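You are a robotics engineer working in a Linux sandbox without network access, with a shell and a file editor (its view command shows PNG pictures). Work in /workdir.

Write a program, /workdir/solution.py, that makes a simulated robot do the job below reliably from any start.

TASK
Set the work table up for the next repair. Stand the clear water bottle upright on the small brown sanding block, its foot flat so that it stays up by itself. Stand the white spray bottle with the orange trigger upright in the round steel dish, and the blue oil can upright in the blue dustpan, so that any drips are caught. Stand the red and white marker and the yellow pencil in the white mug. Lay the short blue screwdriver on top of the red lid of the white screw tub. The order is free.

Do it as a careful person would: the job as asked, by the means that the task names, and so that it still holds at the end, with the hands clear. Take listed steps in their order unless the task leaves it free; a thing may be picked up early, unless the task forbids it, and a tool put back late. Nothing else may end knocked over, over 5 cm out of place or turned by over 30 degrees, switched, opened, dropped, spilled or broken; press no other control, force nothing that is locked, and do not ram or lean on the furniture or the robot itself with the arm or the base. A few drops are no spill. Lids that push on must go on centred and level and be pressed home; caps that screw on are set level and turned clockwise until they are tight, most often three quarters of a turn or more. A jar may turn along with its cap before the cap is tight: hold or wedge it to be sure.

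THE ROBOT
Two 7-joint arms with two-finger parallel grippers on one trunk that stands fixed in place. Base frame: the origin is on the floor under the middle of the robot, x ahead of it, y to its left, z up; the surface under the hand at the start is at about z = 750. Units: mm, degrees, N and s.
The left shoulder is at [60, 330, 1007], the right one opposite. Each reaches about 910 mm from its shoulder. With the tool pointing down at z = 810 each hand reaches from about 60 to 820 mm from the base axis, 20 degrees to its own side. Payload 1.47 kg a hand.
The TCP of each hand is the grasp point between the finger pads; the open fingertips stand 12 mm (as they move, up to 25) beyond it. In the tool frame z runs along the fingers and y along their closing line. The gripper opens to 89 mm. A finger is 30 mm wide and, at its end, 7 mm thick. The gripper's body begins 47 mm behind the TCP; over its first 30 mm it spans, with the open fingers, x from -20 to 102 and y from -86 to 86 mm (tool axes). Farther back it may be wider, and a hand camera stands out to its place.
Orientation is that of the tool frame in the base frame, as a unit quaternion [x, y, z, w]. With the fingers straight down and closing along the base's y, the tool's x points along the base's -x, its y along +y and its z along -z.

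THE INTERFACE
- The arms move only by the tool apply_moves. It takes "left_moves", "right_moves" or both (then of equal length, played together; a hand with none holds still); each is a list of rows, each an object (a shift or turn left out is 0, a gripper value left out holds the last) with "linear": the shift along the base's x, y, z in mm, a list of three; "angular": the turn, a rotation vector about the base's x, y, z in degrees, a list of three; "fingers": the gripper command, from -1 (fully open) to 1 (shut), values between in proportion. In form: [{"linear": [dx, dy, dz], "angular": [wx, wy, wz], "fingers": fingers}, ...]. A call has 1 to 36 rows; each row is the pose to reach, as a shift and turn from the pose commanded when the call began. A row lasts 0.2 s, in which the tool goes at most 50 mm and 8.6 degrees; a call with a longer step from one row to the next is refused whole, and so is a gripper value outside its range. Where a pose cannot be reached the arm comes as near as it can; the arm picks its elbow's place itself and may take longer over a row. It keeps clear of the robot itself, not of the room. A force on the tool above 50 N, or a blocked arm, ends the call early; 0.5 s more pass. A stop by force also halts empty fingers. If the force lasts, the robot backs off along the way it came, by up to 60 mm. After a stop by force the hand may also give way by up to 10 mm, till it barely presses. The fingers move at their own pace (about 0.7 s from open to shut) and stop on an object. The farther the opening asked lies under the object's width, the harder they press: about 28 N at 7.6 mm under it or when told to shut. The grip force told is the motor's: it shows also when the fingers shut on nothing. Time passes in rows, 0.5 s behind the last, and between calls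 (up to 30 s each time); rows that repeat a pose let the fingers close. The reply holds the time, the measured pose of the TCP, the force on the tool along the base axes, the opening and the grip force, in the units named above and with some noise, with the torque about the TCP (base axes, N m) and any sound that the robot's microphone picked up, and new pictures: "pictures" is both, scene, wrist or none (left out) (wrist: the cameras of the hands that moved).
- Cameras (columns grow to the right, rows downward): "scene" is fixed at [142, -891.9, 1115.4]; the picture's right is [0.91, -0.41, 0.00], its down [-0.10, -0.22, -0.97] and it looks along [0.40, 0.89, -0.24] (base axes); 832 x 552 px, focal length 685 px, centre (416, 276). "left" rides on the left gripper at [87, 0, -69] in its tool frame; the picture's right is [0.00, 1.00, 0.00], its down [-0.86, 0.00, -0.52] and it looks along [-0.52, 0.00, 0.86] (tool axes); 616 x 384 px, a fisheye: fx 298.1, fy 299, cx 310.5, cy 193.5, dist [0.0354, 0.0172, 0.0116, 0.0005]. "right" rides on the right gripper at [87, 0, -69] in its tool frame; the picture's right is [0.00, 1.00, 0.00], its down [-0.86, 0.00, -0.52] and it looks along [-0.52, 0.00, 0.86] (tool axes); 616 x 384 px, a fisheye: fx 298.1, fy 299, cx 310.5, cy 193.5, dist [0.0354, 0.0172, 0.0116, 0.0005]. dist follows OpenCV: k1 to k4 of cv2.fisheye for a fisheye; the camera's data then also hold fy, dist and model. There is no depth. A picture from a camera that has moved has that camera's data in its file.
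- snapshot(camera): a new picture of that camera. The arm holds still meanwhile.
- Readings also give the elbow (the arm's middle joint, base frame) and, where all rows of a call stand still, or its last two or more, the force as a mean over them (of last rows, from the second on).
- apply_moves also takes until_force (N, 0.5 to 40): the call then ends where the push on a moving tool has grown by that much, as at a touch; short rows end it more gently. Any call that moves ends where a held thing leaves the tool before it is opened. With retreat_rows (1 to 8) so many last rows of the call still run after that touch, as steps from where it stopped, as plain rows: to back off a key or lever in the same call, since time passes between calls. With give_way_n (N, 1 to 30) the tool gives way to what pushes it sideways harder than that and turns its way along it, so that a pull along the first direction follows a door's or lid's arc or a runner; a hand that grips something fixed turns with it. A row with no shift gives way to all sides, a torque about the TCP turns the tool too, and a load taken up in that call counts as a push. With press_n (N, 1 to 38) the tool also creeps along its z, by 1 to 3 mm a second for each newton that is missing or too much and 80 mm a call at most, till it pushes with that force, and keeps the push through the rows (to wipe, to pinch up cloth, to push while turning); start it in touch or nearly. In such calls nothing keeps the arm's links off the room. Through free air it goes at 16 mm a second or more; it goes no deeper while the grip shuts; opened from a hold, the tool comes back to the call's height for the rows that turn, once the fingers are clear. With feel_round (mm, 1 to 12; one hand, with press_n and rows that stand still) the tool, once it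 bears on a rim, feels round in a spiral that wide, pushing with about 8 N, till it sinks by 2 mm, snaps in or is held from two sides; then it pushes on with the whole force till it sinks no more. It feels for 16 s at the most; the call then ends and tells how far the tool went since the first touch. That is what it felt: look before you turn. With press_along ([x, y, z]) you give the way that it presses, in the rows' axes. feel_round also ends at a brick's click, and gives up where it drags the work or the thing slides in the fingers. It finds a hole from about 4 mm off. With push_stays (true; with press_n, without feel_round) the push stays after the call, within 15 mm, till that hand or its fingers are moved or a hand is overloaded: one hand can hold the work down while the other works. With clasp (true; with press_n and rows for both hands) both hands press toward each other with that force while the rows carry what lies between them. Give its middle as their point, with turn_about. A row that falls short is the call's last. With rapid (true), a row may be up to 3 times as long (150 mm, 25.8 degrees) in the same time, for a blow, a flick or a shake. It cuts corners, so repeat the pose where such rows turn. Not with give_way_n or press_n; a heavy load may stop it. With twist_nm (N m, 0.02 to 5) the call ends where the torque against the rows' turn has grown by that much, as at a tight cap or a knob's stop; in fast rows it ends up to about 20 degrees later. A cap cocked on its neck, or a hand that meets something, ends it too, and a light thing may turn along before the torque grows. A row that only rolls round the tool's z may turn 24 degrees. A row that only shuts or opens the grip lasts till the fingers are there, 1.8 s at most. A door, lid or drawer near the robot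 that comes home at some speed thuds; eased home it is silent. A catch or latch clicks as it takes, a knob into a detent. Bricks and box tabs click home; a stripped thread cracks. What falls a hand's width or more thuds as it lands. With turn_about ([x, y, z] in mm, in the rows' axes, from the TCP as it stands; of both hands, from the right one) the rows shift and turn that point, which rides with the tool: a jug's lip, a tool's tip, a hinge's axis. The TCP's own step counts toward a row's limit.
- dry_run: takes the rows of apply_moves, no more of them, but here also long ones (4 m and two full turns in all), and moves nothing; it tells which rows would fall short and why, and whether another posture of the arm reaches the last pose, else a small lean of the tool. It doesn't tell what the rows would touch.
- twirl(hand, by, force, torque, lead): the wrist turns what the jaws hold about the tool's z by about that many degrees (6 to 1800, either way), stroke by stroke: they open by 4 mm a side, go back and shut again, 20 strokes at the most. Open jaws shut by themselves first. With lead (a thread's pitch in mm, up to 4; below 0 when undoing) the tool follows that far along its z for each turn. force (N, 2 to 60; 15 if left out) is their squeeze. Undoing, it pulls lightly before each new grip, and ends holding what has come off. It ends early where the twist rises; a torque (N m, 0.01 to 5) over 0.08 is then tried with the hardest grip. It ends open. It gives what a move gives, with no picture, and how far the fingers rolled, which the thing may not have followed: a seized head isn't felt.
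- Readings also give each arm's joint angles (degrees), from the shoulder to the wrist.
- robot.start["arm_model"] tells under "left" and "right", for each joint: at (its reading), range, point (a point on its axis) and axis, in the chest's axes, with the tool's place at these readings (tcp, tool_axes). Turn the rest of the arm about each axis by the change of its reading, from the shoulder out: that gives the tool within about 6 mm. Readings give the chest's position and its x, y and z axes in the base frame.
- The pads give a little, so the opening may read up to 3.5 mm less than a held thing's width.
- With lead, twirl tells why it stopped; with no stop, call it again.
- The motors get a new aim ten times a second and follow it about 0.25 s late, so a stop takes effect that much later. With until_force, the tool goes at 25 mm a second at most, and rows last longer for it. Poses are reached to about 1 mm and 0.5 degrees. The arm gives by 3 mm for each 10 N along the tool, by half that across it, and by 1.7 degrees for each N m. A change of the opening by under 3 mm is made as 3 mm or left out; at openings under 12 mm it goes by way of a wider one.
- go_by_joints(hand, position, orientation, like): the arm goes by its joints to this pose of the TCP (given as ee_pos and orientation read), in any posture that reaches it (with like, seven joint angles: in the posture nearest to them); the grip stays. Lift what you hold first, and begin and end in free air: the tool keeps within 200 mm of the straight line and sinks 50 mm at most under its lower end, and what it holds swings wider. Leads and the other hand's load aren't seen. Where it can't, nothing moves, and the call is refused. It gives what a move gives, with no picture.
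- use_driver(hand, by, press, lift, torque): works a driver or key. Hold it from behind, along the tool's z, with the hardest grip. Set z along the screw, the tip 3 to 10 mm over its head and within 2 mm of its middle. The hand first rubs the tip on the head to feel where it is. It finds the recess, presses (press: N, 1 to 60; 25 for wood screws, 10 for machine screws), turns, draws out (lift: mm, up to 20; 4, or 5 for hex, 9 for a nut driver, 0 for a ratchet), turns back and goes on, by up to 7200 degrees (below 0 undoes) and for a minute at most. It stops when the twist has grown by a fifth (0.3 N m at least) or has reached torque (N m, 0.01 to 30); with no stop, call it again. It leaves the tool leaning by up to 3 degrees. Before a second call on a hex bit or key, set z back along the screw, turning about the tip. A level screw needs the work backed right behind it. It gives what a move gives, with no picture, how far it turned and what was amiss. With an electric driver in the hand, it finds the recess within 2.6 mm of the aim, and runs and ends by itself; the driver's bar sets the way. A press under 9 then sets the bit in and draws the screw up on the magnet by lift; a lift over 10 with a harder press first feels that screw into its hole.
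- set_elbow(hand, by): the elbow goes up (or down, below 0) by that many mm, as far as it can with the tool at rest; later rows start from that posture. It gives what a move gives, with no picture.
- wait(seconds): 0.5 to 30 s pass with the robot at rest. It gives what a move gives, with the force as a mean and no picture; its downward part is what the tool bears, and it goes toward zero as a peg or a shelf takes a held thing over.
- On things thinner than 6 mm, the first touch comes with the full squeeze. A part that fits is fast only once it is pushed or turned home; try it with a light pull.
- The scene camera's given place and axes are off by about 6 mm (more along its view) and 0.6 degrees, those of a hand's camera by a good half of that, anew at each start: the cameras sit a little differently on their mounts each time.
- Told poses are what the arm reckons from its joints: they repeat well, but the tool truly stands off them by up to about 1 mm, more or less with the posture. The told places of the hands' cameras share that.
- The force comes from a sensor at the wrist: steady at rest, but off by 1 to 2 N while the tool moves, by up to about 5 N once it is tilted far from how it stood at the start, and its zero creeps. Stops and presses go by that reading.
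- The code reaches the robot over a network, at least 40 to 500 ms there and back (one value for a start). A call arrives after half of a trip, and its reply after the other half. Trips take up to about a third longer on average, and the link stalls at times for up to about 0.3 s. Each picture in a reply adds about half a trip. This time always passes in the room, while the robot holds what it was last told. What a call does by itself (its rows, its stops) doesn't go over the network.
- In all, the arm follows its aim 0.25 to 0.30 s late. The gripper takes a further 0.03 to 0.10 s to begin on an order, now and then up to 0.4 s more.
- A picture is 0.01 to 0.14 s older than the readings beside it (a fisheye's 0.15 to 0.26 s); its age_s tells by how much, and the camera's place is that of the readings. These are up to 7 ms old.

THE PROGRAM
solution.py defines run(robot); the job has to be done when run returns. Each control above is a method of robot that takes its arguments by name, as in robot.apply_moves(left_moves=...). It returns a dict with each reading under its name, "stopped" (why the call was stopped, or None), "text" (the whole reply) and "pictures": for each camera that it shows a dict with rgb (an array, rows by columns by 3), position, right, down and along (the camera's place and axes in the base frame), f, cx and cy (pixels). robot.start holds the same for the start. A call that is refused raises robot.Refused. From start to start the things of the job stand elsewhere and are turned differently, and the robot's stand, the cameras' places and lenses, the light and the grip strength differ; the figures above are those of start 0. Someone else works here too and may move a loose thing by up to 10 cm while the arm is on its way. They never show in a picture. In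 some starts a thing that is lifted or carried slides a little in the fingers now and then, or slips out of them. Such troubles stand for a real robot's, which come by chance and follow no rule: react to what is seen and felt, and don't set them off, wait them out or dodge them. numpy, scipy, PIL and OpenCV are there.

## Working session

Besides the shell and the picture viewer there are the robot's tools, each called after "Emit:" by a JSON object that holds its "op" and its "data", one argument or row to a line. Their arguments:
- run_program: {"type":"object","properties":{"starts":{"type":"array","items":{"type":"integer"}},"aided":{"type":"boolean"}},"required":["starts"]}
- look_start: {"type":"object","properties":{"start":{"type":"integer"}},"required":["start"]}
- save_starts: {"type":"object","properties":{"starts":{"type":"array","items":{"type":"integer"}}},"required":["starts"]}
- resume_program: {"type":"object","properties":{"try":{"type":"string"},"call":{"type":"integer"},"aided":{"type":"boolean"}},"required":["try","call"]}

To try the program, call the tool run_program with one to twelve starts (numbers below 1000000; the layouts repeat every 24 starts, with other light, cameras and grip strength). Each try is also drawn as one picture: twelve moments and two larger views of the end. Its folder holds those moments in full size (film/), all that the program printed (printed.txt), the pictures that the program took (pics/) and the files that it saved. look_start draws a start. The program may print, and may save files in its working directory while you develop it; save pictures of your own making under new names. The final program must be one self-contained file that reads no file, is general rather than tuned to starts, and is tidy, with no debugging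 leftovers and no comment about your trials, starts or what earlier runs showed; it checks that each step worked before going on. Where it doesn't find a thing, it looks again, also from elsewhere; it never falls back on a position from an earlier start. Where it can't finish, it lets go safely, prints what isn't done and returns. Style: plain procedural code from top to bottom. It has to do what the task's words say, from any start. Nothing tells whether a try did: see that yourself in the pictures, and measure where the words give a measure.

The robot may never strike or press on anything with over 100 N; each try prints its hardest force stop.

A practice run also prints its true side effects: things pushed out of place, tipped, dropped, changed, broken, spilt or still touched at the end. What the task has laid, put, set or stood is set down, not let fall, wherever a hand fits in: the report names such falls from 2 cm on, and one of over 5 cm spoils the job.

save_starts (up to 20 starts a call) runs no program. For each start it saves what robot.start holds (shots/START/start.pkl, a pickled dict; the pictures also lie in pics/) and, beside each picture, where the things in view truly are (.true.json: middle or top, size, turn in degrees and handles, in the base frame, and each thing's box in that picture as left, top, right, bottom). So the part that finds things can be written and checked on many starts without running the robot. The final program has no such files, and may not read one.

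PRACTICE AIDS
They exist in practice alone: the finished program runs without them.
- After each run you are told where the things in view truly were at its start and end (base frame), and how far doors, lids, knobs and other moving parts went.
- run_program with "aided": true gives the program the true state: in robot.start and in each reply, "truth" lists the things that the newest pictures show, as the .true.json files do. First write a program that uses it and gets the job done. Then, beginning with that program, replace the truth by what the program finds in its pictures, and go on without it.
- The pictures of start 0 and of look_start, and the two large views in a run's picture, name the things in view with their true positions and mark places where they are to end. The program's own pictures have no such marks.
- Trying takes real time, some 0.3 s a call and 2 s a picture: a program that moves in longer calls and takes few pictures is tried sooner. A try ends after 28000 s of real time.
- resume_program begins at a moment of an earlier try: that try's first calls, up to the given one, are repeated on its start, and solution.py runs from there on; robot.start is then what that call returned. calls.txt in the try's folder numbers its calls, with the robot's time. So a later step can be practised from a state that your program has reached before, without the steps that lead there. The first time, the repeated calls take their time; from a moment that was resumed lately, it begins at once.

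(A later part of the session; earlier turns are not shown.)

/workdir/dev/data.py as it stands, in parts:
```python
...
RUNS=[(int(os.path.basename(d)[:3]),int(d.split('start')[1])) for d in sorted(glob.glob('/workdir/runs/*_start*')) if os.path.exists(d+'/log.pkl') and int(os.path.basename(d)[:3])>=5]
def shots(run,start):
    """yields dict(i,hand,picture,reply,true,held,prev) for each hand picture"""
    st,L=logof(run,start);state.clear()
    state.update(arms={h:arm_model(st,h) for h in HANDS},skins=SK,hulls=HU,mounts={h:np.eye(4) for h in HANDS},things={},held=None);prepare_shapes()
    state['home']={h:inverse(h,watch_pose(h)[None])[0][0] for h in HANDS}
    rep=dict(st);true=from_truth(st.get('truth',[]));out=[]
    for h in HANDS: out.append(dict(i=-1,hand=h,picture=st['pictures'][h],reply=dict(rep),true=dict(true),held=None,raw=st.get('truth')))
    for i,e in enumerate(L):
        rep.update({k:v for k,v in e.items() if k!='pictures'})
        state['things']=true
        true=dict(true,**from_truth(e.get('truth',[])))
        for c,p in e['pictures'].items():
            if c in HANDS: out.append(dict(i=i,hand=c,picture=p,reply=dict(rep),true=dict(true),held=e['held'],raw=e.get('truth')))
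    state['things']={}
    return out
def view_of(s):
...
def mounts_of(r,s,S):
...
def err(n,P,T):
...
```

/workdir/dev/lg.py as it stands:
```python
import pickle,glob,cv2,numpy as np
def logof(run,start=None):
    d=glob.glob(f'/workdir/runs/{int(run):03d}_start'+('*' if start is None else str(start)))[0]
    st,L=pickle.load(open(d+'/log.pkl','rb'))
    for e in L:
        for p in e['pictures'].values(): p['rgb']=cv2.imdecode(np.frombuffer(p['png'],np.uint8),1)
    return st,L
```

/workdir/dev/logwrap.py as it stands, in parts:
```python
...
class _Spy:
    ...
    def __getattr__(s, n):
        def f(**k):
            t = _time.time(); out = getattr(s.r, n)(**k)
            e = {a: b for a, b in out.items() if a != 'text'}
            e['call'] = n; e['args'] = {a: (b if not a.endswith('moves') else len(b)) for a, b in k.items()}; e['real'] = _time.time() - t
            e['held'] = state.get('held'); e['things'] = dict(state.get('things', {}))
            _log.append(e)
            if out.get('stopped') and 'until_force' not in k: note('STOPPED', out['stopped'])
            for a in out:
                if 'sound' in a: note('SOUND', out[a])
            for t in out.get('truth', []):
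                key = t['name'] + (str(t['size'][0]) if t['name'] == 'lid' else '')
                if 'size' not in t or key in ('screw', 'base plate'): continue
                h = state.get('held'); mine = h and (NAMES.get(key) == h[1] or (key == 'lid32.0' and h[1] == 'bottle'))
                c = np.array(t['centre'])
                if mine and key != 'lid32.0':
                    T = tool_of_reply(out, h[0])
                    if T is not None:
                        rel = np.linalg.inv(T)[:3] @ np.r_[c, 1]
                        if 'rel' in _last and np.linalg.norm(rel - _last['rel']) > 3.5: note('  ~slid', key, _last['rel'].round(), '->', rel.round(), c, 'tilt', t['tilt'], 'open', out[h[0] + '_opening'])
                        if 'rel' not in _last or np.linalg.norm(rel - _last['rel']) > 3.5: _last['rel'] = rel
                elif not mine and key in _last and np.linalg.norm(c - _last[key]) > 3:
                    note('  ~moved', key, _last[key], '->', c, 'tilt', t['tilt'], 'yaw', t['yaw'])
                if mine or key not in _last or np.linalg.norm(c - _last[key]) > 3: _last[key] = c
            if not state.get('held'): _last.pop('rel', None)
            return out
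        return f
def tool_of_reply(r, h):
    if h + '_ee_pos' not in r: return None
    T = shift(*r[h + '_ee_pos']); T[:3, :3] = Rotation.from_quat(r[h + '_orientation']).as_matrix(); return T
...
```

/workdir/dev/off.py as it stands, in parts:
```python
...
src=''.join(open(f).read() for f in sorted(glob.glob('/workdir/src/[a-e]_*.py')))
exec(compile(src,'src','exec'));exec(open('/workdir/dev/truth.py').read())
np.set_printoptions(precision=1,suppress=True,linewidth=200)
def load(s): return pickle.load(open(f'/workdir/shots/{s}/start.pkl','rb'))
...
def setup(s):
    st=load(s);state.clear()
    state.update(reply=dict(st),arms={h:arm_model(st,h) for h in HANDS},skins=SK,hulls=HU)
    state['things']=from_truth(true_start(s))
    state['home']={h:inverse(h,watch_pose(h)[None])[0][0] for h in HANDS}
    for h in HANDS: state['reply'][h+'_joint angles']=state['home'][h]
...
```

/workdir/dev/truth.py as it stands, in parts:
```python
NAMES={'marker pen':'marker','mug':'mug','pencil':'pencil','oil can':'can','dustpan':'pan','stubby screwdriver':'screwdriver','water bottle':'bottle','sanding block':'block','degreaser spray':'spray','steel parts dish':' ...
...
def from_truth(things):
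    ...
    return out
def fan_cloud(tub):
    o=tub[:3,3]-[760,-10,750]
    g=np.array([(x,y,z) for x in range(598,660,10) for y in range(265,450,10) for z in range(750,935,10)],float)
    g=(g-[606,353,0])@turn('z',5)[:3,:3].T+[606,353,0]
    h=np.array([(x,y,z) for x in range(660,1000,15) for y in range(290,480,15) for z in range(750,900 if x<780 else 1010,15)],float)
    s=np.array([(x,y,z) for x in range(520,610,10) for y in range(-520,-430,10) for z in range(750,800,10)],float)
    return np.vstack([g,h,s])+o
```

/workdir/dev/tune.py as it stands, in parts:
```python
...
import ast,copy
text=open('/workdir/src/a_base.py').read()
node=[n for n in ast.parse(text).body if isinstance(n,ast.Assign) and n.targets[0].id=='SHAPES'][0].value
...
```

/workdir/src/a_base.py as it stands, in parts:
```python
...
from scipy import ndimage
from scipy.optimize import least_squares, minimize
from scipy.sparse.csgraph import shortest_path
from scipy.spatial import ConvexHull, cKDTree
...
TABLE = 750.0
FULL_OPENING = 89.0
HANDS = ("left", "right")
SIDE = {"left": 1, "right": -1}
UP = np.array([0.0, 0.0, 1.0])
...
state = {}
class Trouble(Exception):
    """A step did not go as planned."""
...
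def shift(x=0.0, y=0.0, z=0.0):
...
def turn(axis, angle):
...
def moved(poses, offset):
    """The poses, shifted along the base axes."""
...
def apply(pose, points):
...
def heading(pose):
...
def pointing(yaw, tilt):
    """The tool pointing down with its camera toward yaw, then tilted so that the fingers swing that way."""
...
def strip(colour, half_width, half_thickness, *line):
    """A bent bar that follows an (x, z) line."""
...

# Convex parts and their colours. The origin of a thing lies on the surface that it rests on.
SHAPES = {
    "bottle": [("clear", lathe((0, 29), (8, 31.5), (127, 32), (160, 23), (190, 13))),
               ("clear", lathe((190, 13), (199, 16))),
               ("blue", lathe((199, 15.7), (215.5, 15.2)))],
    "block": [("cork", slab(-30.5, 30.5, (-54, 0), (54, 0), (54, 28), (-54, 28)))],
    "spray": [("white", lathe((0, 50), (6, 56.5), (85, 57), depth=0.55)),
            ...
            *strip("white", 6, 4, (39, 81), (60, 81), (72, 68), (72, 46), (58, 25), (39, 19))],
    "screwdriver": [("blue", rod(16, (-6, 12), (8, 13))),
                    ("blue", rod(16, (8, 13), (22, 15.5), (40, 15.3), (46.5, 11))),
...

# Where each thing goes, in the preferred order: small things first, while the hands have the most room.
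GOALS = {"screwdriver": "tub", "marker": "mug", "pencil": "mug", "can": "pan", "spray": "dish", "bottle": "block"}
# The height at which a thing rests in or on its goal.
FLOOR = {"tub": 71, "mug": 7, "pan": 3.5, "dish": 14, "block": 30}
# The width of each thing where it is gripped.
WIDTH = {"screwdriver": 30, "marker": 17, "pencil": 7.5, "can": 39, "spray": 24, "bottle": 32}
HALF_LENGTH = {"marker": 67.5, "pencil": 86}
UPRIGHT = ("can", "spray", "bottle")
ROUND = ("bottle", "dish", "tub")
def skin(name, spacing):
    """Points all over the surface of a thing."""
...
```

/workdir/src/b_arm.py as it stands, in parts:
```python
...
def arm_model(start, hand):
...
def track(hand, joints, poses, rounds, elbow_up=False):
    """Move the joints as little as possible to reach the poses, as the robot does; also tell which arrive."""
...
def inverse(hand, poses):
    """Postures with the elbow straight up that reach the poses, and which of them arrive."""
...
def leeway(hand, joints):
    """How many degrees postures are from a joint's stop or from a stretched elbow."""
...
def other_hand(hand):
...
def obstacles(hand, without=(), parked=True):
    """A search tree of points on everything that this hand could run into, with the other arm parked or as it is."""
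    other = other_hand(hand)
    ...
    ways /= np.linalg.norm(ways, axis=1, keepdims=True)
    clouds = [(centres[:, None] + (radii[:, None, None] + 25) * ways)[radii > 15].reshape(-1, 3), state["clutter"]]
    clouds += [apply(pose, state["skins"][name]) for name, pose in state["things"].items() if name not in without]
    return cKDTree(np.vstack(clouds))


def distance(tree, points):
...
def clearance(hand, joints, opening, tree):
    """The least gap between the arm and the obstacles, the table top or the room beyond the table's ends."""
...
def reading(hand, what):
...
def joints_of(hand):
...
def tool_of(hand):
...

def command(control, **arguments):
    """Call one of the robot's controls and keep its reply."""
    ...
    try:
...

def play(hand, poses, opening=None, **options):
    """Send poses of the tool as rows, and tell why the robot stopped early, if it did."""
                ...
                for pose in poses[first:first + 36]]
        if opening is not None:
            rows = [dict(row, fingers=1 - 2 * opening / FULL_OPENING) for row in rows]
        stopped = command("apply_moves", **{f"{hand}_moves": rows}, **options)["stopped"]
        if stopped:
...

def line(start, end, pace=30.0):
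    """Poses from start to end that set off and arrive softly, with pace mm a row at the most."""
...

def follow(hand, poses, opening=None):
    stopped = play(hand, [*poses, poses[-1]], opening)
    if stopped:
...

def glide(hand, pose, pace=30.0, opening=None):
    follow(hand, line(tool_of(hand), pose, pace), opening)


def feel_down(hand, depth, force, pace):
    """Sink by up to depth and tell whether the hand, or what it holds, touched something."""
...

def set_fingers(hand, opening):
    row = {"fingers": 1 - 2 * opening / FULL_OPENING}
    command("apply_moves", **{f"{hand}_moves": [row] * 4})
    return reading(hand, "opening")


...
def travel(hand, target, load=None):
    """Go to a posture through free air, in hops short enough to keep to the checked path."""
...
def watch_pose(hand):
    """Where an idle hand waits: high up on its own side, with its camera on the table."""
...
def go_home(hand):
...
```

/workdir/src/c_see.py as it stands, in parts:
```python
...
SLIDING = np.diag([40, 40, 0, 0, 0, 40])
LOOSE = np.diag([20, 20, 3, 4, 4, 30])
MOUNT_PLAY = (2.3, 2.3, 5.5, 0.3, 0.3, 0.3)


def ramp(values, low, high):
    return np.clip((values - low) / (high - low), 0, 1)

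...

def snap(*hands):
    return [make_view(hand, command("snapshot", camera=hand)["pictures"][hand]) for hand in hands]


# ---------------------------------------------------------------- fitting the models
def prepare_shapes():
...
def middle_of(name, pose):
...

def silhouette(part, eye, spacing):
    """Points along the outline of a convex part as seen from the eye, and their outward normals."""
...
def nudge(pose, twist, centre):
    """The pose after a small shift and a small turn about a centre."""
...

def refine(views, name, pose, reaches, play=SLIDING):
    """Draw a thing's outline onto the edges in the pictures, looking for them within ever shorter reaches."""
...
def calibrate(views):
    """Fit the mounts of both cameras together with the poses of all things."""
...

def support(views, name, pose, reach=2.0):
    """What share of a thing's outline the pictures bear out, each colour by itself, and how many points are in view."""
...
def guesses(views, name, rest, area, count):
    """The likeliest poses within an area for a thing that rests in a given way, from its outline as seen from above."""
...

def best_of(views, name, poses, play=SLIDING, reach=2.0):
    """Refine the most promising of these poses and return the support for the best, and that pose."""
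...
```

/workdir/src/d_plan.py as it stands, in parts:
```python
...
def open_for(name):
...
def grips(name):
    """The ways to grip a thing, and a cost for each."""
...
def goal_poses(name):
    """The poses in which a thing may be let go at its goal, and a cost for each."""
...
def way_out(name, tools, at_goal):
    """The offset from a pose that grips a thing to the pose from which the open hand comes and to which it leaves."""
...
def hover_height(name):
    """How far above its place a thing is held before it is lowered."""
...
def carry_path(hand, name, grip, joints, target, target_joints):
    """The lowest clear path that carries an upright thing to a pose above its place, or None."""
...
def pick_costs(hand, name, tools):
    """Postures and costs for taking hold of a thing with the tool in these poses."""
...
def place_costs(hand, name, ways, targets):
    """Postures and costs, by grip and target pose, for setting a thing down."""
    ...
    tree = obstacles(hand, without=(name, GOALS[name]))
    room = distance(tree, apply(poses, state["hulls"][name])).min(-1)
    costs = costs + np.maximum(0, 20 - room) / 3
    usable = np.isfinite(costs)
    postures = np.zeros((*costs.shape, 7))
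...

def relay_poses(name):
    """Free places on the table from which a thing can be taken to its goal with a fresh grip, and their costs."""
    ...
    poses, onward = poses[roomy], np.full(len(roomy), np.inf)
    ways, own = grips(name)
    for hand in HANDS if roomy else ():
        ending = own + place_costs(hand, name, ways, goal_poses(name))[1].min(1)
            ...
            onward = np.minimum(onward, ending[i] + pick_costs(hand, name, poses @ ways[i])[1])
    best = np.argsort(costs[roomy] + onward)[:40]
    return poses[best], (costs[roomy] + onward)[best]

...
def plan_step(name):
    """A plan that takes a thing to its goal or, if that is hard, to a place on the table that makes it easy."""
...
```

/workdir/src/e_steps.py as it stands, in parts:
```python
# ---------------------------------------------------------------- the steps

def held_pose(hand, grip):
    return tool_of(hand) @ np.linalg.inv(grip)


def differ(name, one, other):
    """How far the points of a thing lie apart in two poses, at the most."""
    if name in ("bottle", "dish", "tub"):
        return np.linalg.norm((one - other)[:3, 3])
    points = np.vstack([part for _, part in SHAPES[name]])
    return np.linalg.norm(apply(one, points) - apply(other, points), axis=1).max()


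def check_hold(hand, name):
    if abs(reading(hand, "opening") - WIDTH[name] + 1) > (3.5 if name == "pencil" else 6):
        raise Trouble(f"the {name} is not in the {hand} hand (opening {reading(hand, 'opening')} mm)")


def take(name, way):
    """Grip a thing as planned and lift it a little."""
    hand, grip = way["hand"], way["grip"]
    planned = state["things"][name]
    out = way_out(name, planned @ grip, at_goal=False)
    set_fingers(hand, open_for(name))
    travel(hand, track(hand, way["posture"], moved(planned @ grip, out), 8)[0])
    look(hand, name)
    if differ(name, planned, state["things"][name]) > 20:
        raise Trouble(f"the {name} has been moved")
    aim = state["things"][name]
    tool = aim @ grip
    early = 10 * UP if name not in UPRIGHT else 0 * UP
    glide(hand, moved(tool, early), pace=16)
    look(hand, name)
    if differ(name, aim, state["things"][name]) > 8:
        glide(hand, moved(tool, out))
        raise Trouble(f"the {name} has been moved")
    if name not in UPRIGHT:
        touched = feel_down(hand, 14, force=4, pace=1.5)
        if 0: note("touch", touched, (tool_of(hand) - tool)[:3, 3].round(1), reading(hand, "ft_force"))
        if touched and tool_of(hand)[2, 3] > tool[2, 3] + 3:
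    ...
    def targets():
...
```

```bash
cd /workdir/dev && export OMP_NUM_THREADS=1; cat > /tmp/q.py <<'E'
import sys;sys.path.insert(0,'/workdir/dev')
from data import *
for r,s in RUNS:
    st,L=pickle.load(open(glob.glob(f'/workdir/runs/{r:03d}_start{s}')[0]+'/log.pkl','rb'))
    for i,e in enumerate(L):
        if e['held'] and e['held'][1]=='spray' and not L[i-1]['held']:
            h,n,g=e['held'];p=L[i-1]
            tilt=np.degrees(np.arctan2(g[0,2],-g[2,2]))
            t=[t for t in L[i+1].get('truth',[]) if NAMES.get(t['name'])=='spray']
            print(s,h[0],'tilt %.0f camx %.0f'%(tilt,np.sign(g[0,0])),'open',p[h+'_opening'],e[h+'_opening'],'F',p[h+'_grasp_force'],'fz',p[h+'_ft_force'][2],e[h+'_ft_force'][2],t and t[0]['foot_top_z'],t and t[0]['tilt'])
E
python /tmp/q.py; grep -h "slid" ../runs/007_start{9,17}/printed.txt | cut -c1-150
```

```text
2 l tilt 0 camx -1 open 24.1 24.1 F 25.9 fz 0.4 -7.6 [775.0, 1045.0] 0
0 l tilt 0 camx -1 open 23.9 23.9 F 27.6 fz 0.0 -8.1 [774.0, 1044.0] 0
1 l tilt 0 camx -1 open 24.1 24.1 F 28.0 fz -0.1 -8.2 [775.0, 1045.0] 0
3 l tilt -0 camx 1 open 24.0 24.0 F 28.1 fz -0.8 -9.3 [774.0, 1044.0] 0
4 l tilt -0 camx -1 open 24.0 24.0 F 27.8 fz 0.1 -8.0 [774.0, 1045.0] 0
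5 l tilt 0 camx -1 open 23.9 23.9 F 27.9 fz -0.3 -8.5 [775.0, 1044.0] 0
6 l tilt 0 camx 1 open 24.0 24.0 F 23.5 fz 0.8 -7.4 [775.0, 1045.0] 0
10 l tilt 0 camx 1 open 23.9 23.9 F 27.4 fz 0.3 -7.8 [774.0, 1044.0] 0
11 l tilt 0 camx -1 open 23.9 23.9 F 28.3 fz 0.3 -7.8 [775.0, 1045.0] 0
12 l tilt 0 camx -1 open 24.0 24.0 F 27.5 fz 0.0 -8.0 [774.0, 1044.0] 0
13 l tilt 0 camx 1 open 23.9 23.9 F 28.2 fz 0.0 -8.1 [774.0, 1044.0] 0
14 l tilt -0 camx -1 open 24.0 24.0 F 28.1 fz 0.8 -8.0 [775.0, 1045.0] 0
15 l tilt -0 camx -1 open 24.1 24.1 F 25.6 fz 2.2 -8.2 [774.0, 1044.0] 0
16 l tilt 0 camx 1 open 23.9 23.9 F 24.8 fz 0.3 -7.7 [775.0, 1045.0] 0
17 l tilt 0 camx -1 open 24.1 24.1 F 27.8 fz 0.1 -4.6 [750.0, 1020.0] 0
18 l tilt -0 camx 1 open 24.0 24.0 F 27.8 fz 0.1 -8.0 [774.0, 1044.0] 0
19 l tilt 0 camx -1 open 24.0 24.0 F 27.9 fz -0.2 -8.7 [775.0, 1045.0] 0
8 l tilt 0 camx -1 open 24.0 24.0 F 27.6 fz -0.1 -8.5 [774.0, 1044.0] 0
9 l tilt -0 camx 1 open 23.9 23.9 F 27.5 fz -0.1 -0.4 [750.0, 1021.0] 1
[64 86s]   ~slid marker pen [37.  1. 50.] -> [47.  0. 38.] [640.  36. 822.] tilt 111 open 45.2
[89 124s]   ~slid pencil [39. -0. 58.] -> [59.  2. 53.] [643.  67. 827.] tilt 126 open 35.7
[106 150s]   ~slid oil can [ 8.  0. 47.] -> [ 4.  1. 52.] [ 720. -229.  971.] tilt 1 open 39.5
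[130 190s]   ~slid degreaser spray [  4.  -3. 148.] -> [ 13.   5. 147.] [430. 335. 919.] tilt 4 open 23.9
[137 203s]   ~slid degreaser spray [ 13.   5. 147.] -> [ 23.   9. 150.] [390. 256. 885.] tilt 0 open 59.7
[64 115s]   ~slid marker pen [37. -0. 50.] -> [41.  2. 52.] [ 546.  120. 1115.] tilt 98 open 16.8
[71 128s]   ~slid marker pen [41.  2. 52.] -> [50.  2. 39.] [537. -13. 822.] tilt 112 open 44.9
[98 175s]   ~slid pencil [30. -0. 66.] -> [ 47. -10.  62.] [531.   6. 828.] tilt 119 open 35.6
[137 268s]   ~slid oil can [-28.   0.  31.] -> [-27.  -0.  36.] [ 611. -230.  872.] tilt 0 open 39.6
[159 306s]   ~slid degreaser spray [  1.   0. 145.] -> [  9.   6. 146.] [400. 279. 922.] tilt 5 open 24.4
[166 321s]   ~slid degreaser spray [  9.   6. 146.] -> [ 17.  15. 148.] [391. 192. 885.] tilt 0 open 60.1
```

```bash
cd /workdir && python - <<'E'
s=open('src/c_see.py').read()
a=s.index('def best_of(')
s=s[:a]+'''def best_of(views, name, poses, reach, play=None):
    """Refine the most promising of these poses and return the support for the best, and that pose."""
    poses = sorted(poses, key=lambda pose: -support(views, name, pose, 6)[0])[:4]
    poses = [refine(views, name, pose, (9, 6, 4, 3), play_of(pose) if play is None else play) for pose in poses]
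    return max(((support(views, name, pose, reach)[0], pose) for pose in poses), key=lambda pair: pair[0])


def play_of(pose):
    """A thing that rests flat on the table can only slide and turn; any other may also tilt, rise or sink."""
    return SLIDING if abs(pose[2, 3] - TABLE) < 0.01 and pose[2, 2] > 0.9999 else LOOSE


def leaning_poses(name):
    """The poses that a pen may settle into, with its foot on the mug's floor and its shaft on the rim."""
    floor = state["things"]["mug"] @ shift(z=FLOOR["mug"] + WIDTH[name] / 5)
    centred = shift(-HALF_LENGTH[name], 0, -WIDTH[name] / 2)
    rim = 36 - WIDTH[name] / 2
    return [floor @ turn("z", yaw) @ shift(-foot, aside) @ turn("y", 90 + lean) @ centred @ turn("z", end)
            for foot, aside in ((rim - 3, 0), (12, 0), (16, -17), (16, 17))
            for lean in [np.degrees(np.arctan2(foot + np.sqrt(rim ** 2 - aside ** 2), 86))]
            for yaw in range(0, 360, 15) for end in ((0, 180) if name == "marker" else (0,))]


def locate(views, name, area, reach=3.0):
    """The best pose for a thing, be it on the table within an area or at its goal, and the support for it."""
    groups = [guesses(views, name, shift(z=TABLE), area, 10)]
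    if name in state["things"]:
        groups.append([state["things"][name]])
    if name in state["handled"]:
        groups.append(leaning_poses(name) if name in HALF_LENGTH else goal_poses(name)[0])
    return max((best_of(views, name, poses, reach) for poses in groups), key=lambda pair: pair[0])


def review(views, name, wanted):
    """Follow a thing that may have moved, and tell whether it is seen, missing or hidden."""
    known = state["things"][name]
    share, count = support(views, name, known, 3)
    if wanted or (count > 25 and share < FAINT):
        better, pose = locate(views, name, known[:2, 3:] + [-130, 130])
        if better > max(SURE, share + 0.12):
            note("update", name, "%.2f>%.2f" % (share, better), count, round(differ(name, known, pose)))
            state["things"][name] = pose
            return "seen"
    if wanted and share > SURE:
        state["things"][name] = refine(views, name, known, (3, 2), play_of(known) / 20)
    return "seen" if share > FAINT else "missing" if count > 25 else "hidden"


def follow_slide(views):
    """Correct the grip if the held thing has slid or swung between the pads."""
    hand, name, _ = state["held"]
    tool, known = tool_of(hand), state["things"][name]
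    pads, axes = tool[:3, 3] + 10 * tool[:3, 2], tool[:3, :3].T
    swings = np.hstack([np.radians(np.cross(axes, middle_of(name, known) - pads)), axes])
    shifts = np.pad([*1.5 * axes, 5 * UP], ((0, 0), (0, 3)))
    play = np.vstack([shifts, swings * [[0.5], [1.5 if name in UPRIGHT else 5], [0.5]]]).T
    poses = [nudge(known, np.append(-drop * UP, swing * axes[1]), pads)
             for drop in range(0, 36, 7) for swing in range(-24, 25, 6)]
    share, still = best_of(views, name, [known], 2, play)
    better, slid = best_of(views, name, poses, 2, play)
    share, pose = (better, slid) if better > share + 0.06 else (share, still)
    if differ(name, known, pose) > 10 and share > max(SURE, support(views, name, known, 3)[0] + 0.1):
        note("slide", name, round(differ(name, known, pose)), "%.2f" % share, (pose - known)[:3, 3].round())
        state["things"][name], state["held"] = pose, (hand, name, np.linalg.inv(pose) @ tool)


def look(wanted):
    """Take pictures with both hands, follow whatever has moved, and tell what they show of the wanted thing."""
    views, held = snap(*HANDS), state["held"] and state["held"][1]
    for name in state["things"]:
        if name not in (wanted, held, "fan"):
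            review(views, name, False)
    if held and held != "screwdriver":
        follow_slide(views)
    return review(views, wanted, True) if wanted != held else "seen"


def tour(swing):
    """Pictures of the whole table from well above everything on it, with the cameras swung round by an angle."""
    views = []
    for hand in HANDS:
        go_home(other_hand(hand))
        poses = np.array([shift(x - abs(swing), max(SIDE[hand] * y, -370), 1150) @ pointing(SIDE[hand] * yaw + swing, 27)
                          for x, y, yaw in ((380, 90, -25), (600, 110, -15), (620, 330, 0), (470, 520, 50))])
        postures, arrived = inverse(hand, poses)
        for posture in [*postures[arrived & (leeway(hand, postures) > 5)], state["home"][hand]]:
            travel(hand, posture)
            views += snap(hand)
    return views


def search(names):
    """Look for these things all over the table, and again from elsewhere for any that are not found."""
    views, first = [], not state["things"]
    state["lost"] |= set(names)
    for swing in (0, 45, -45):
        views = views[-10:] + tour(swing)
        if first and swing == 0:
            for name in names:
                share, pose = locate(views, name, WHOLE_TABLE, reach=4)
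                if share > SURE:
                    state["things"][name] = pose
            calibrate(views)
        for name in [name for name in names if name in state["lost"]]:
            if name in state["things"] and support(views, name, state["things"][name], 3)[0] > 0.75:
                state["lost"].remove(name)
                continue
            share, pose = locate(views, name, WHOLE_TABLE)
            note("search", name, "%.2f" % share) if share < 0.6 or not first else 0
            if share > (FAINT if name == "fan" else SURE):
                state["things"][name] = pose
                state["lost"].remove(name)
        if not state["lost"] & set(names):
            return
'''
s=s.replace('''MOUNT_PLAY = (2.3, 2.3, 5.5, 0.3, 0.3, 0.3)
''','''MOUNT_PLAY = (2.3, 2.3, 5.5, 0.3, 0.3, 0.3)
# The share of its outline that it takes to find a thing, and to believe that it is still where it was.
SURE, FAINT = 0.48, 0.33
WHOLE_TABLE = ((180, 960), (-620, 780))
''')
s=s.replace('''def snap(*hands):
    return [''','''def snap(*hands):
    if state["held"]:
        state["things"][state["held"][1]] = held_pose()
    return [''')
s=s.replace('''def silhouette(''','''def differ(name, one, other):
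    """How far the points of a thing lie apart in two poses, at the most."""
    return np.linalg.norm(apply(one, state["corners"][name]) - apply(other, state["corners"][name]), axis=1).max()


def silhouette(''')
s=s.replace("def support(views, name, pose, reach=2.0):","def support(views, name, pose, reach):").replace("def refine(views, name, pose, reaches, play=SLIDING):","def refine(views, name, pose, reaches, play):")
s=s.replace("LOOSE = np.diag([20, 20, 3, 4, 4, 30])","LOOSE = np.diag([20, 20, 2, 2, 2, 30])")
open('src/c_see.py','w').write(s)

s=open('src/b_arm.py').read()
s=s.replace('.reshape(-1, 3), state["clutter"]]','.reshape(-1, 3)]')
a=s.index('def feel_down(');b=s.index('def set_fingers(')
s=s[:a]+'''def creep(hand, pose, pace):
    """Go straight to a pose at pace mm a row, unless the hand or its load touches something; tell whether it did."""
    back = (tool_of(hand) - pose)[:3, 3]
    shares = np.linspace(1, 0, int(np.linalg.norm(back) / pace) + 2)[1:]
    return bool(play(hand, [*moved([pose] * len(shares), shares[:, None] * back), pose], until_force=4))


'''+s[b:]
s=s.replace('''def command(control''','''def held_pose():
    hand, _, grip = state["held"]
    return tool_of(hand) @ np.linalg.inv(grip)


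def command(control''')
s=s.replace("def play(hand, poses, opening=None, **options):","def play(hand, poses, **options):").replace('''        if opening is not None:
            rows = [dict(row, fingers=1 - 2 * opening / FULL_OPENING) for row in rows]
''','').replace("def follow(hand, poses, opening=None):\n    stopped = play(hand, [*poses, poses[-1]], opening)","def follow(hand, poses):\n    stopped = play(hand, [*poses, poses[-1]])").replace("def glide(hand, pose, pace=30.0, opening=None):\n    follow(hand, line(tool_of(hand), pose, pace), opening)","def glide(hand, pose, pace=16.0):\n    follow(hand, line(tool_of(hand), pose, pace))").replace("def line(start, end, pace=30.0):","def line(start, end, pace):")
s=s.replace('''    command("apply_moves", **{f"{hand}_moves": [row] * 4})
    return reading(hand, "opening")
''','''    command("apply_moves", **{f"{hand}_moves": [row] * 4})
''')
open('src/b_arm.py','w').write(s)

s=open('src/a_base.py').read()
s=s.replace("from scipy.optimize import least_squares, minimize\n","")
# search order: the surest finds first
import re
a=s.index('SHAPES = {\n')+len('SHAPES = {\n');b=s.index('}\n\n# Where each')
items=re.split(r'(?m)^(?=    "\w+": )',s[a:b])[1:]
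d={i.split('"')[1]:i for i in items}
s=s[:a]+''.join(d[n] for n in ('tub','pan','block','can','bottle','marker','pencil','spray','mug','dish','screwdriver','fan'))+s[b:]
s=s.replace("# Convex parts and their colours. The origin of a thing lies on the surface that it rests on.","# Convex parts and their colours, in the order in which the things are looked for.\n# The origin of a thing lies on the surface that it rests on.")
s=s.replace('''# The width of each thing where''','''# How far from a goal's middle a thing may rest, along the goal's own x and y.
LEEWAY = {"tub": (30, 30), "mug": (42, 42), "pan": (45, 70), "dish": (18, 18), "block": (30, 11)}
# The width of each thing where''')
open('src/a_base.py','w').write(s)

s=open('src/d_plan.py').read()
a=s.index('def relay_poses(');b=s.index('    ways, own = grips(name)')
s=s[:a]+'''def free_places(name):
    """Free places amid the things on the table, with costs that favour the near and the roomy ones."""
    front = np.sort([pose[0, 3] for pose in state["things"].values()])[1]
    poses = np.array([shift(x, y, TABLE) @ turn("z", yaw) for x in front + np.arange(50, 200, 35)
                      for y in range(-160, 241, 40) for yaw in range(0, 360, 30)])
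    room = distance(obstacles("left", without=(name,)), apply(poses, state["hulls"][name])).min(-1)
    costs = np.maximum(0, 70 - room) / 6 + np.linalg.norm((poses - state["things"][name])[:, :2, 3], axis=1) / 100
    roomy = [i for i in np.argsort(costs)[:120] if room[i] > 20]
    return poses[roomy], costs[roomy]


def relay_poses(name):
    """Free places from which a thing can be taken to its goal with a fresh grip, and their costs."""
    poses, costs = free_places(name)
    onward = np.full(len(poses), np.inf)
'''+s[b:]
s=s.replace("for hand in HANDS if roomy else ():","for hand in HANDS if len(poses) else ():").replace('''    best = np.argsort(costs[roomy] + onward)[:40]
    return poses[best], (costs[roomy] + onward)[best]''','''    best = np.argsort(costs + onward)[:40]
    return poses[best], (costs + onward)[best]''')
s=s.replace('''    room = distance(tree, apply(poses, state["hulls"][name])).min(-1)
    costs = costs + np.maximum(0, 20 - room) / 3
''','''    room = np.min([distance(tree, apply(moved(poses, rise * UP), state["hulls"][name])).min(-1)
                   for rise in np.arange(0, hover_height(name), 20)], 0)
    costs = costs + np.maximum(0, 20 - room) / 3 + np.maximum(0, 8 - room)
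''')
open('src/d_plan.py','w').write(s)

open('src/e_steps.py','w').write('''# ---------------------------------------------------------------- the steps

def in_place(name):
    """Whether a thing, as last seen, rests at its goal as it should."""
    goal = GOALS[name]
    if any(thing not in state["things"] for thing in (name, goal)):
        return False
    pose = np.linalg.inv(state["things"][goal] @ shift(z=FLOOR[goal])) @ state["things"][name]
    if name in HALF_LENGTH:
        foot = (pose @ shift(-np.sign(pose[2, 0]) * HALF_LENGTH[name], 0, WIDTH[name] / 2))[:3, 3]
        rests = abs(pose[2, 0]) > 0.7 and foot[2] < 20
    else:
        foot = pose[:3, 3]
        rests = pose[2, 2] > 0.99 and abs(foot[2]) < 11
    return rests and np.linalg.norm(foot[:2] / LEEWAY[goal]) < 1


def holds_well():
    hand, name, _ = state["held"]
    return abs(reading(hand, "opening") - WIDTH[name] + 1) < (3.5 if name == "pencil" else 6)


def check_hold():
    if not holds_well():
        hand, name, _ = state["held"]
        raise Trouble(f"the {name} is not in the {hand} hand (opening {reading(hand, 'opening')} mm)")


def check_still(name, pose, limit):
    """Make sure that a thing is seen, and no farther than the limit from this pose."""
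    if look(name) != "seen":
        state["lost"].add(name)
        raise Trouble(f"the {name} is not where it was")
    if differ(name, pose, state["things"][name]) > limit:
        raise Trouble(f"the {name} has been moved")


def take(name, way):
    """Grip a thing as planned and lift it a little."""
    hand, grip, planned = way["hand"], way["grip"], state["things"][name]
    out = way_out(name, planned @ grip, at_goal=False)
    set_fingers(hand, open_for(name))
    travel(hand, track(hand, way["posture"], moved(planned @ grip, out), 8)[0])
    check_still(name, planned, 20)
    aim = state["things"][name]
    if not np.isfinite(pick_costs(hand, name, (aim @ grip)[None])[1][0]):
        raise Trouble(f"the way to the {name} is no longer clear")
    glide(hand, moved(aim @ grip, out))
    try:
        if creep(hand, moved(aim @ grip, out / 8), 5):
            raise Trouble(f"the fingers met something on their way to the {name}")
        check_still(name, aim, 8)
        tool = state["things"][name] @ grip
        if creep(hand, tool, 2) and np.linalg.norm((tool_of(hand) - tool)[:3, 3]) > 4:
            raise Trouble(f"the fingers met something beside the {name}")
    except Trouble:
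        glide(hand, moved(tool_of(hand), out))
        raise
    set_fingers(hand, 0)
    state["held"] = hand, name, grip
    state["handled"].add(name)
    check_hold()
    glide(hand, moved(tool_of(hand), (25 if name in UPRIGHT else 50) * UP), pace=12)
    check_hold()
    look(name)
    if name in UPRIGHT and differ(name, tool_of(hand) @ np.linalg.inv(grip), held_pose()) > 14:
        lower_and_let_go()
        raise Trouble(f"the {name} slid in the fingers")


def bring(targets):
    """Carry the held thing to just above one of the target poses and return that pose."""
    hand, name, grip = state["held"]
    ends, costs = place_costs(hand, name, grip[None], targets)
    costs = costs[0] + np.abs(ends[0] - joints_of(hand)).sum(-1) / 80
    for i in [i for i in np.argsort(costs)[:8] if np.isfinite(costs[i])]:
        above = moved(targets[0][i] @ grip, hover_height(name) * UP)
        if name not in UPRIGHT:
            travel(hand, track(hand, ends[0, i], above, 8)[0], load=(name, grip))
            return targets[0][i]
        path = carry_path(hand, name, grip, joints_of(hand), above, ends[0, i])
        if path is not None:
            follow(hand, path)
            return targets[0][i]
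    raise Trouble(f"the {hand} hand finds no way to set the {name} down")


def lower(pose):
    """Lower the held thing toward a pose until it touches, and tell whether it did."""
    hand, name, grip = state["held"]
    glide(hand, moved(pose @ grip, hover_height(name) * UP))
    touched = creep(hand, moved(pose @ grip, 14 * UP), 5) or creep(hand, moved(pose @ grip, -14 * UP), 1.5)
    note("touch", name, touched, (held_pose() - pose)[:3, 3].round(1)) if not touched or abs((held_pose() - pose)[2, 3]) > 3 else 0
    check_hold()
    return touched


def let_go():
    """Open the hand, draw it back and see how the thing has settled."""
    hand, name, _ = state["held"]
    state["things"][name], state["held"] = held_pose(), None
    set_fingers(hand, open_for(name))
    state["lost"].add(name)
    glide(hand, moved(tool_of(hand), way_out(name, tool_of(hand), at_goal=True)))
    if look(name) == "seen":
        state["lost"].remove(name)


def lower_and_let_go():
    """Set whatever is left in the fingers down where it is, without letting it fall."""
    hand = state["held"][0]
    if reading(hand, "opening") > 2:
        creep(hand, moved(tool_of(hand), (TABLE + 15 - tool_of(hand)[2, 3]) * UP), 3)
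    let_go()


def set_aside(places):
    """Stand or lay the held thing on one of these places on the table."""
    pose = bring(places)
    check_hold()
    if not lower(pose):
        raise Trouble("the table was not felt")
    let_go()


def deliver():
    """Set the held thing down at its goal, following the goal if that has been moved."""
    hand, name, _ = state["held"]
    goal, tried = GOALS[name], []
    for _ in range(4):
        poses, costs = goal_poses(name)
        for pose in tried:
            costs = costs + [20 * (differ(name, pose, other) < 25) for other in poses]
        before = state["things"][goal]
        pose = bring((poses, costs))
        check_hold()
        if look(goal) == "missing":
            break
        if differ(goal, before, state["things"][goal]) > 10:
            continue
        touched = lower(state["things"][goal] @ np.linalg.inv(before) @ pose)
        shown = look(goal)
        if touched and shown != "missing" and in_place(name):
            return let_go()
        note("not in place", name, touched, shown, (np.linalg.inv(state["things"][goal]) @ held_pose())[:3, 3].round())
        glide(hand, moved(tool_of(hand), hover_height(name) * UP))
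        tried.append(pose)
    state["lost"].add(goal)
    raise Trouble(f"the {name} could not be set down at the {goal}")


def recover():
    """After trouble, free the hand of what it may still hold without letting that fall."""
    try:
        if state["held"] and holds_well():
            set_aside(free_places(state["held"][1]))
    except Trouble as trouble:
        print(f"Trouble: {trouble}.")
    if state["held"]:
        lower_and_let_go()


def work_on(name):
    """Take one step with a thing, and tell how much of a setback it has met."""
    if state["lost"] & {name, GOALS[name]}:
        search([thing for thing in SHAPES if thing in state["lost"]])
        if state["lost"] & {name, GOALS[name]}:
            return 6
        if in_place(name):
            return 0
    way = plan_step(name)
    if way is None:
        note("no plan", name)
        return 2
    note("relay" if "relay" in way else "plan", name, way["hand"], round(way["cost"]))
    go_home(other_hand(way["hand"]))
    take(name, way)
    if "relay" in way:
        set_aside(way["relay"])
    else:
        deliver()
    return 0.5


def undone():
    return [name for name in GOALS if name in state["lost"] or not in_place(name)]


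def inspect():
    """Draw both hands back and check that every thing still rests at its goal."""
    for hand in HANDS:
        go_home(hand)
    views = snap(*HANDS)
    for name in [*dict.fromkeys(GOALS.values()), *GOALS]:
        if name in state["things"] and review(views, name, True) != "seen":
            note("inspect: unseen", name, "%.2f %d" % support(views, name, state["things"][name], 3))
            state["lost"].add(name)


def prepare(robot):
    state.clear()
    state.update(robot=robot, reply=dict(robot.start), things={}, lost=set(), handled=set(), held=None,
                 arms={hand: arm_model(robot.start, hand) for hand in HANDS},
                 mounts={hand: np.eye(4) for hand in HANDS},
                 skins={name: skin(name, 6) for name in SHAPES},
                 hulls={name: skin(name, 18 if name in UPRIGHT else 10) for name in GOALS})
    state["home"] = {hand: inverse(hand, watch_pose(hand)[None])[0][0] for hand in HANDS}
    prepare_shapes()


def attempt(step, *arguments):
    """Take a step and return its result, or None after trouble."""
    try:
        return step(*arguments)
    except Trouble as trouble:
        print(f"Trouble: {trouble}.")
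        return None


def run(robot):
    prepare(robot)
    for hand in HANDS:
        attempt(glide, hand, moved(tool_of(hand), max(0, 1130 - tool_of(hand)[2, 3]) * UP))
    attempt(search, list(SHAPES))
    note("survey", survey_errors())
    setbacks = dict.fromkeys(GOALS, 0.0)
    for _ in range(3):
        while todo := [name for name in undone() if setbacks[name] < 10]:
            name = min(todo, key=lambda name: setbacks[name] // 2)
            setback = attempt(work_on, name)
            setbacks[name] += 1 if setback is None else setback
            attempt(recover)
        attempt(inspect)
        if all(setbacks[name] >= 10 for name in undone()):
            break
    for name in undone():
        print(f"Not done: the {name} is not known to be at the {GOALS[name]}.")
    if not undone():
        print("Done: all six things were seen in their places.")
''')
E
cat > dev/build.py <<'E'
import sys,glob
mode=sys.argv[1]
R=lambda f:open('/workdir/'+f).read()
s=''.join(open(p).read().rstrip('\n')+'\n\n\n' for p in sorted(glob.glob('/workdir/src/[a-e]_*.py'))).rstrip('\n')+'\n'
if mode=='log': s+='\n\n'+R('dev/truth.py')+R('dev/logwrap.py')
else: s=''.join(l for l in s.splitlines(True) if not l.strip().startswith('note('))
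compile(s,'solution','exec');open('/workdir/solution.py','w').write(s);print(mode,len(s.splitlines()),'lines')
E
python - <<'E'
s=open('/workdir/dev/logwrap.py').read()
s=s.replace("def tool_of_reply","""def survey_errors():
    T = {}
    for e in [state['robot'].start] + _log: T.update(from_truth(e.get('truth', [])))
    o = []
    for n, P in state['things'].items():
        if n not in T: continue
        d = np.hypot(*(P - T[n])[:2, 3]); a = (heading(P) - heading(T[n]) + 180) % 360 - 180
        if n in ('pencil', 'block'): a = (a + 90) % 180 - 90
        if n in ROUND: a = 0
        if d > (9 if n in ('pencil', 'fan') else 4) or abs(a) > 4: o.append('%s %.0f/%.0f' % (n, d, a))
    return o, state['lost'] or ''
def tool_of_reply""")
s=s.replace("e['things'] = dict(state.get('things', {}))","e['things'] = dict(state.get('things', {})); e['mounts'] = dict(state['mounts']); e['lost'] = set(state['lost']); e['handled'] = set(state['handled'])")
s=s.replace("if mine and key != 'lid32.0':","if mine and key != 'lid32.0' and not k.get('until_force'):").replace("> 3.5: note('  ~slid'","> 7: note('  ~slid'").replace("- _last['rel']) > 3.5: _last","- _last['rel']) > 7: _last").replace("np.linalg.norm(c - _last[key]) > 3:\n                    note","np.linalg.norm(c - _last[key]) > 3 and key != 'lid32.0' and not (key in ('marker pen', 'pencil') and c[2] > 800):\n                    note")
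open('/workdir/dev/logwrap.py','w').write(s)
s=open('/workdir/dev/truth.py').read()
open('/workdir/dev/truth.py','w').write(s[:s.index('def fan_cloud')])
E
python dev/build.py log && python -m pyflakes solution.py 2>&1 | head; cd dev; cat >> off.py <<'E'
def note(*a): print(*a)
E
sed -i 's/state.update(reply=dict(st),arms/state.update(held=None,lost=set(),handled=set(),reply=dict(st),arms/' off.py
sed -i "s/things={},held=None)/things={},held=None,lost=set(),handled=set())/" data.py
cat > tsurvey.py <<'E'
from data import *
runs=[x for x in RUNS if len(sys.argv)<2 or str(x[1]) in sys.argv[1:]]
for r,s in runs:
    S=shots(r,s);M=mounts_of(r,s,S);state['mounts']={h:np.eye(4) for h in HANDS};state['things']={}
    xs=[x for x in S if x['i']<(18 if r>6 else 15)];T=xs[-1]['true'];t=time.time();V=[view_of(x) for x in xs];out=[]
    def tour(swing): return V if swing==0 else []
    search(list(SHAPES))
    for n in state['things']:
        d,a=err(n,state['things'][n],T[n]);out.append('%s %.0f/%.0f %.2f'%(n[:3],d,a,support(V,n,state['things'][n],3)[0]))
    print(s,' '.join(out),state['lost'],'%.0fs'%(time.time()-t),flush=True)
E
export OMP_NUM_THREADS=1; (python tsurvey.py 13 9 > a.txt 2>&1 & python tsurvey.py 2 3 > b.txt 2>&1; wait; cat a.txt b.txt)
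```

```text
log 1367 lines
python3.13: No module named pyflakes
Traceback (most recent call last):
  File "/workdir/dev/tsurvey.py", line 7, in <module>
    search(list(SHAPES))
    ~~~~~~^^^^^^^^^^^^^^
  File "src", line 804, in search
  File "src", line 794, in tour
  File "src", line 418, in travel
  File "src", line 318, in command
KeyError: 'robot'
Traceback (most recent call last):
  File "/workdir/dev/tsurvey.py", line 7, in <module>
    search(list(SHAPES))
    ~~~~~~^^^^^^^^^^^^^^
  File "src", line 804, in search
  File "src", line 789, in tour
  File "src", line 435, in go_home
  File "src", line 418, in travel
  File "src", line 318, in command
KeyError: 'robot'
```

```bash
cd /workdir/dev && sed -i 's/    def tour(swing): return V if swing==0 else \[\]/    import off;off.tour=lambda swing: V if swing==0 else []/' tsurvey.py && export OMP_NUM_THREADS=1; (python tsurvey.py 13 9 > a.txt 2>&1 & python tsurvey.py 2 3 > b.txt 2>&1; wait; cat a.txt b.txt); wc -l ../src/*; python - <<'E'
from off import *
setup(0)
for sw in (0,45,-45):
  for hand in HANDS:
    poses = np.array([shift(x - abs(sw), max(SIDE[hand] * y, -370), 1150) @ pointing(SIDE[hand] * yaw + sw, 27) for x, y, yaw in ((380, 90, -25), (600, 110, -15), (620, 330, 0), (470, 520, 50))])
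    q,a=inverse(hand,poses);print(sw,hand,a,leeway(hand,q),clearance(hand,q,89,obstacles(hand)))
E
```

```text
13 tub 2/0 0.92 pan 2/0 0.87 blo 1/-0 0.90 can 2/-0 0.84 bot 0/0 0.69 mar 1/-1 0.86 pen 5/1 0.86 spr 2/-0 0.71 mug 2/0 0.85 dis 2/0 0.85 scr 2/-1 0.65 fan 3/0 0.65 set() 44s
9 tub 1/0 0.91 pan 1/-0 0.90 blo 2/0 0.91 can 2/-0 0.84 bot 2/0 0.78 mar 1/-0 0.89 pen 6/-0 0.89 spr 3/1 0.77 mug 1/0 0.88 dis 1/0 0.83 scr 1/1 0.83 fan 1/1 0.65 set() 36s
search spray 0.24
search spray 0.24
search spray 0.24
2 tub 1/0 0.90 pan 1/0 0.85 blo 1/-0 0.89 can 1/-1 0.84 bot 1/0 0.73 mar 1/-1 0.89 pen 6/-0 0.85 mug 0/-0 0.85 dis 1/0 0.86 scr 1/0 0.90 fan 1/0 0.64 {'spray'} 47s
search spray 0.33
search spray 0.33
search spray 0.33
3 tub 1/0 0.92 pan 1/-0 0.89 blo 1/-0 0.90 can 3/0 0.86 bot 0/0 0.73 mar 1/-1 0.82 pen 4/0 0.91 mug 1/-0 0.87 dis 1/0 0.86 scr 2/1 0.89 fan 1/0 0.65 {'spray'} 46s
  165 ../src/a_base.py
  272 ../src/b_arm.py
  384 ../src/c_see.py
  222 ../src/d_plan.py
  239 ../src/e_steps.py
 1282 total
0 left [ True  True  True  True] [53.3 74.3 79.2 62.7] [60. 60. 60. 60.]
0 right [ True  True  True  True] [53.3 74.4 79.2 62.4] [53.5 60.  60.  60. ]
45 left [ True  True  True  True] [62.  68.9 78.8 71.2] [60. 60. 60. 60.]
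45 right [ True  True  True  True] [52.  76.8 78.8 48.8] [56.4 60.  60.  60. ]
-45 left [ True  True  True  True] [52.  76.8 78.8 56.4] [60. 60. 60. 60.]
-45 right [ True  True  True  True] [62.  68.9 78.8 70.2] [60. 60. 60. 60.]
```

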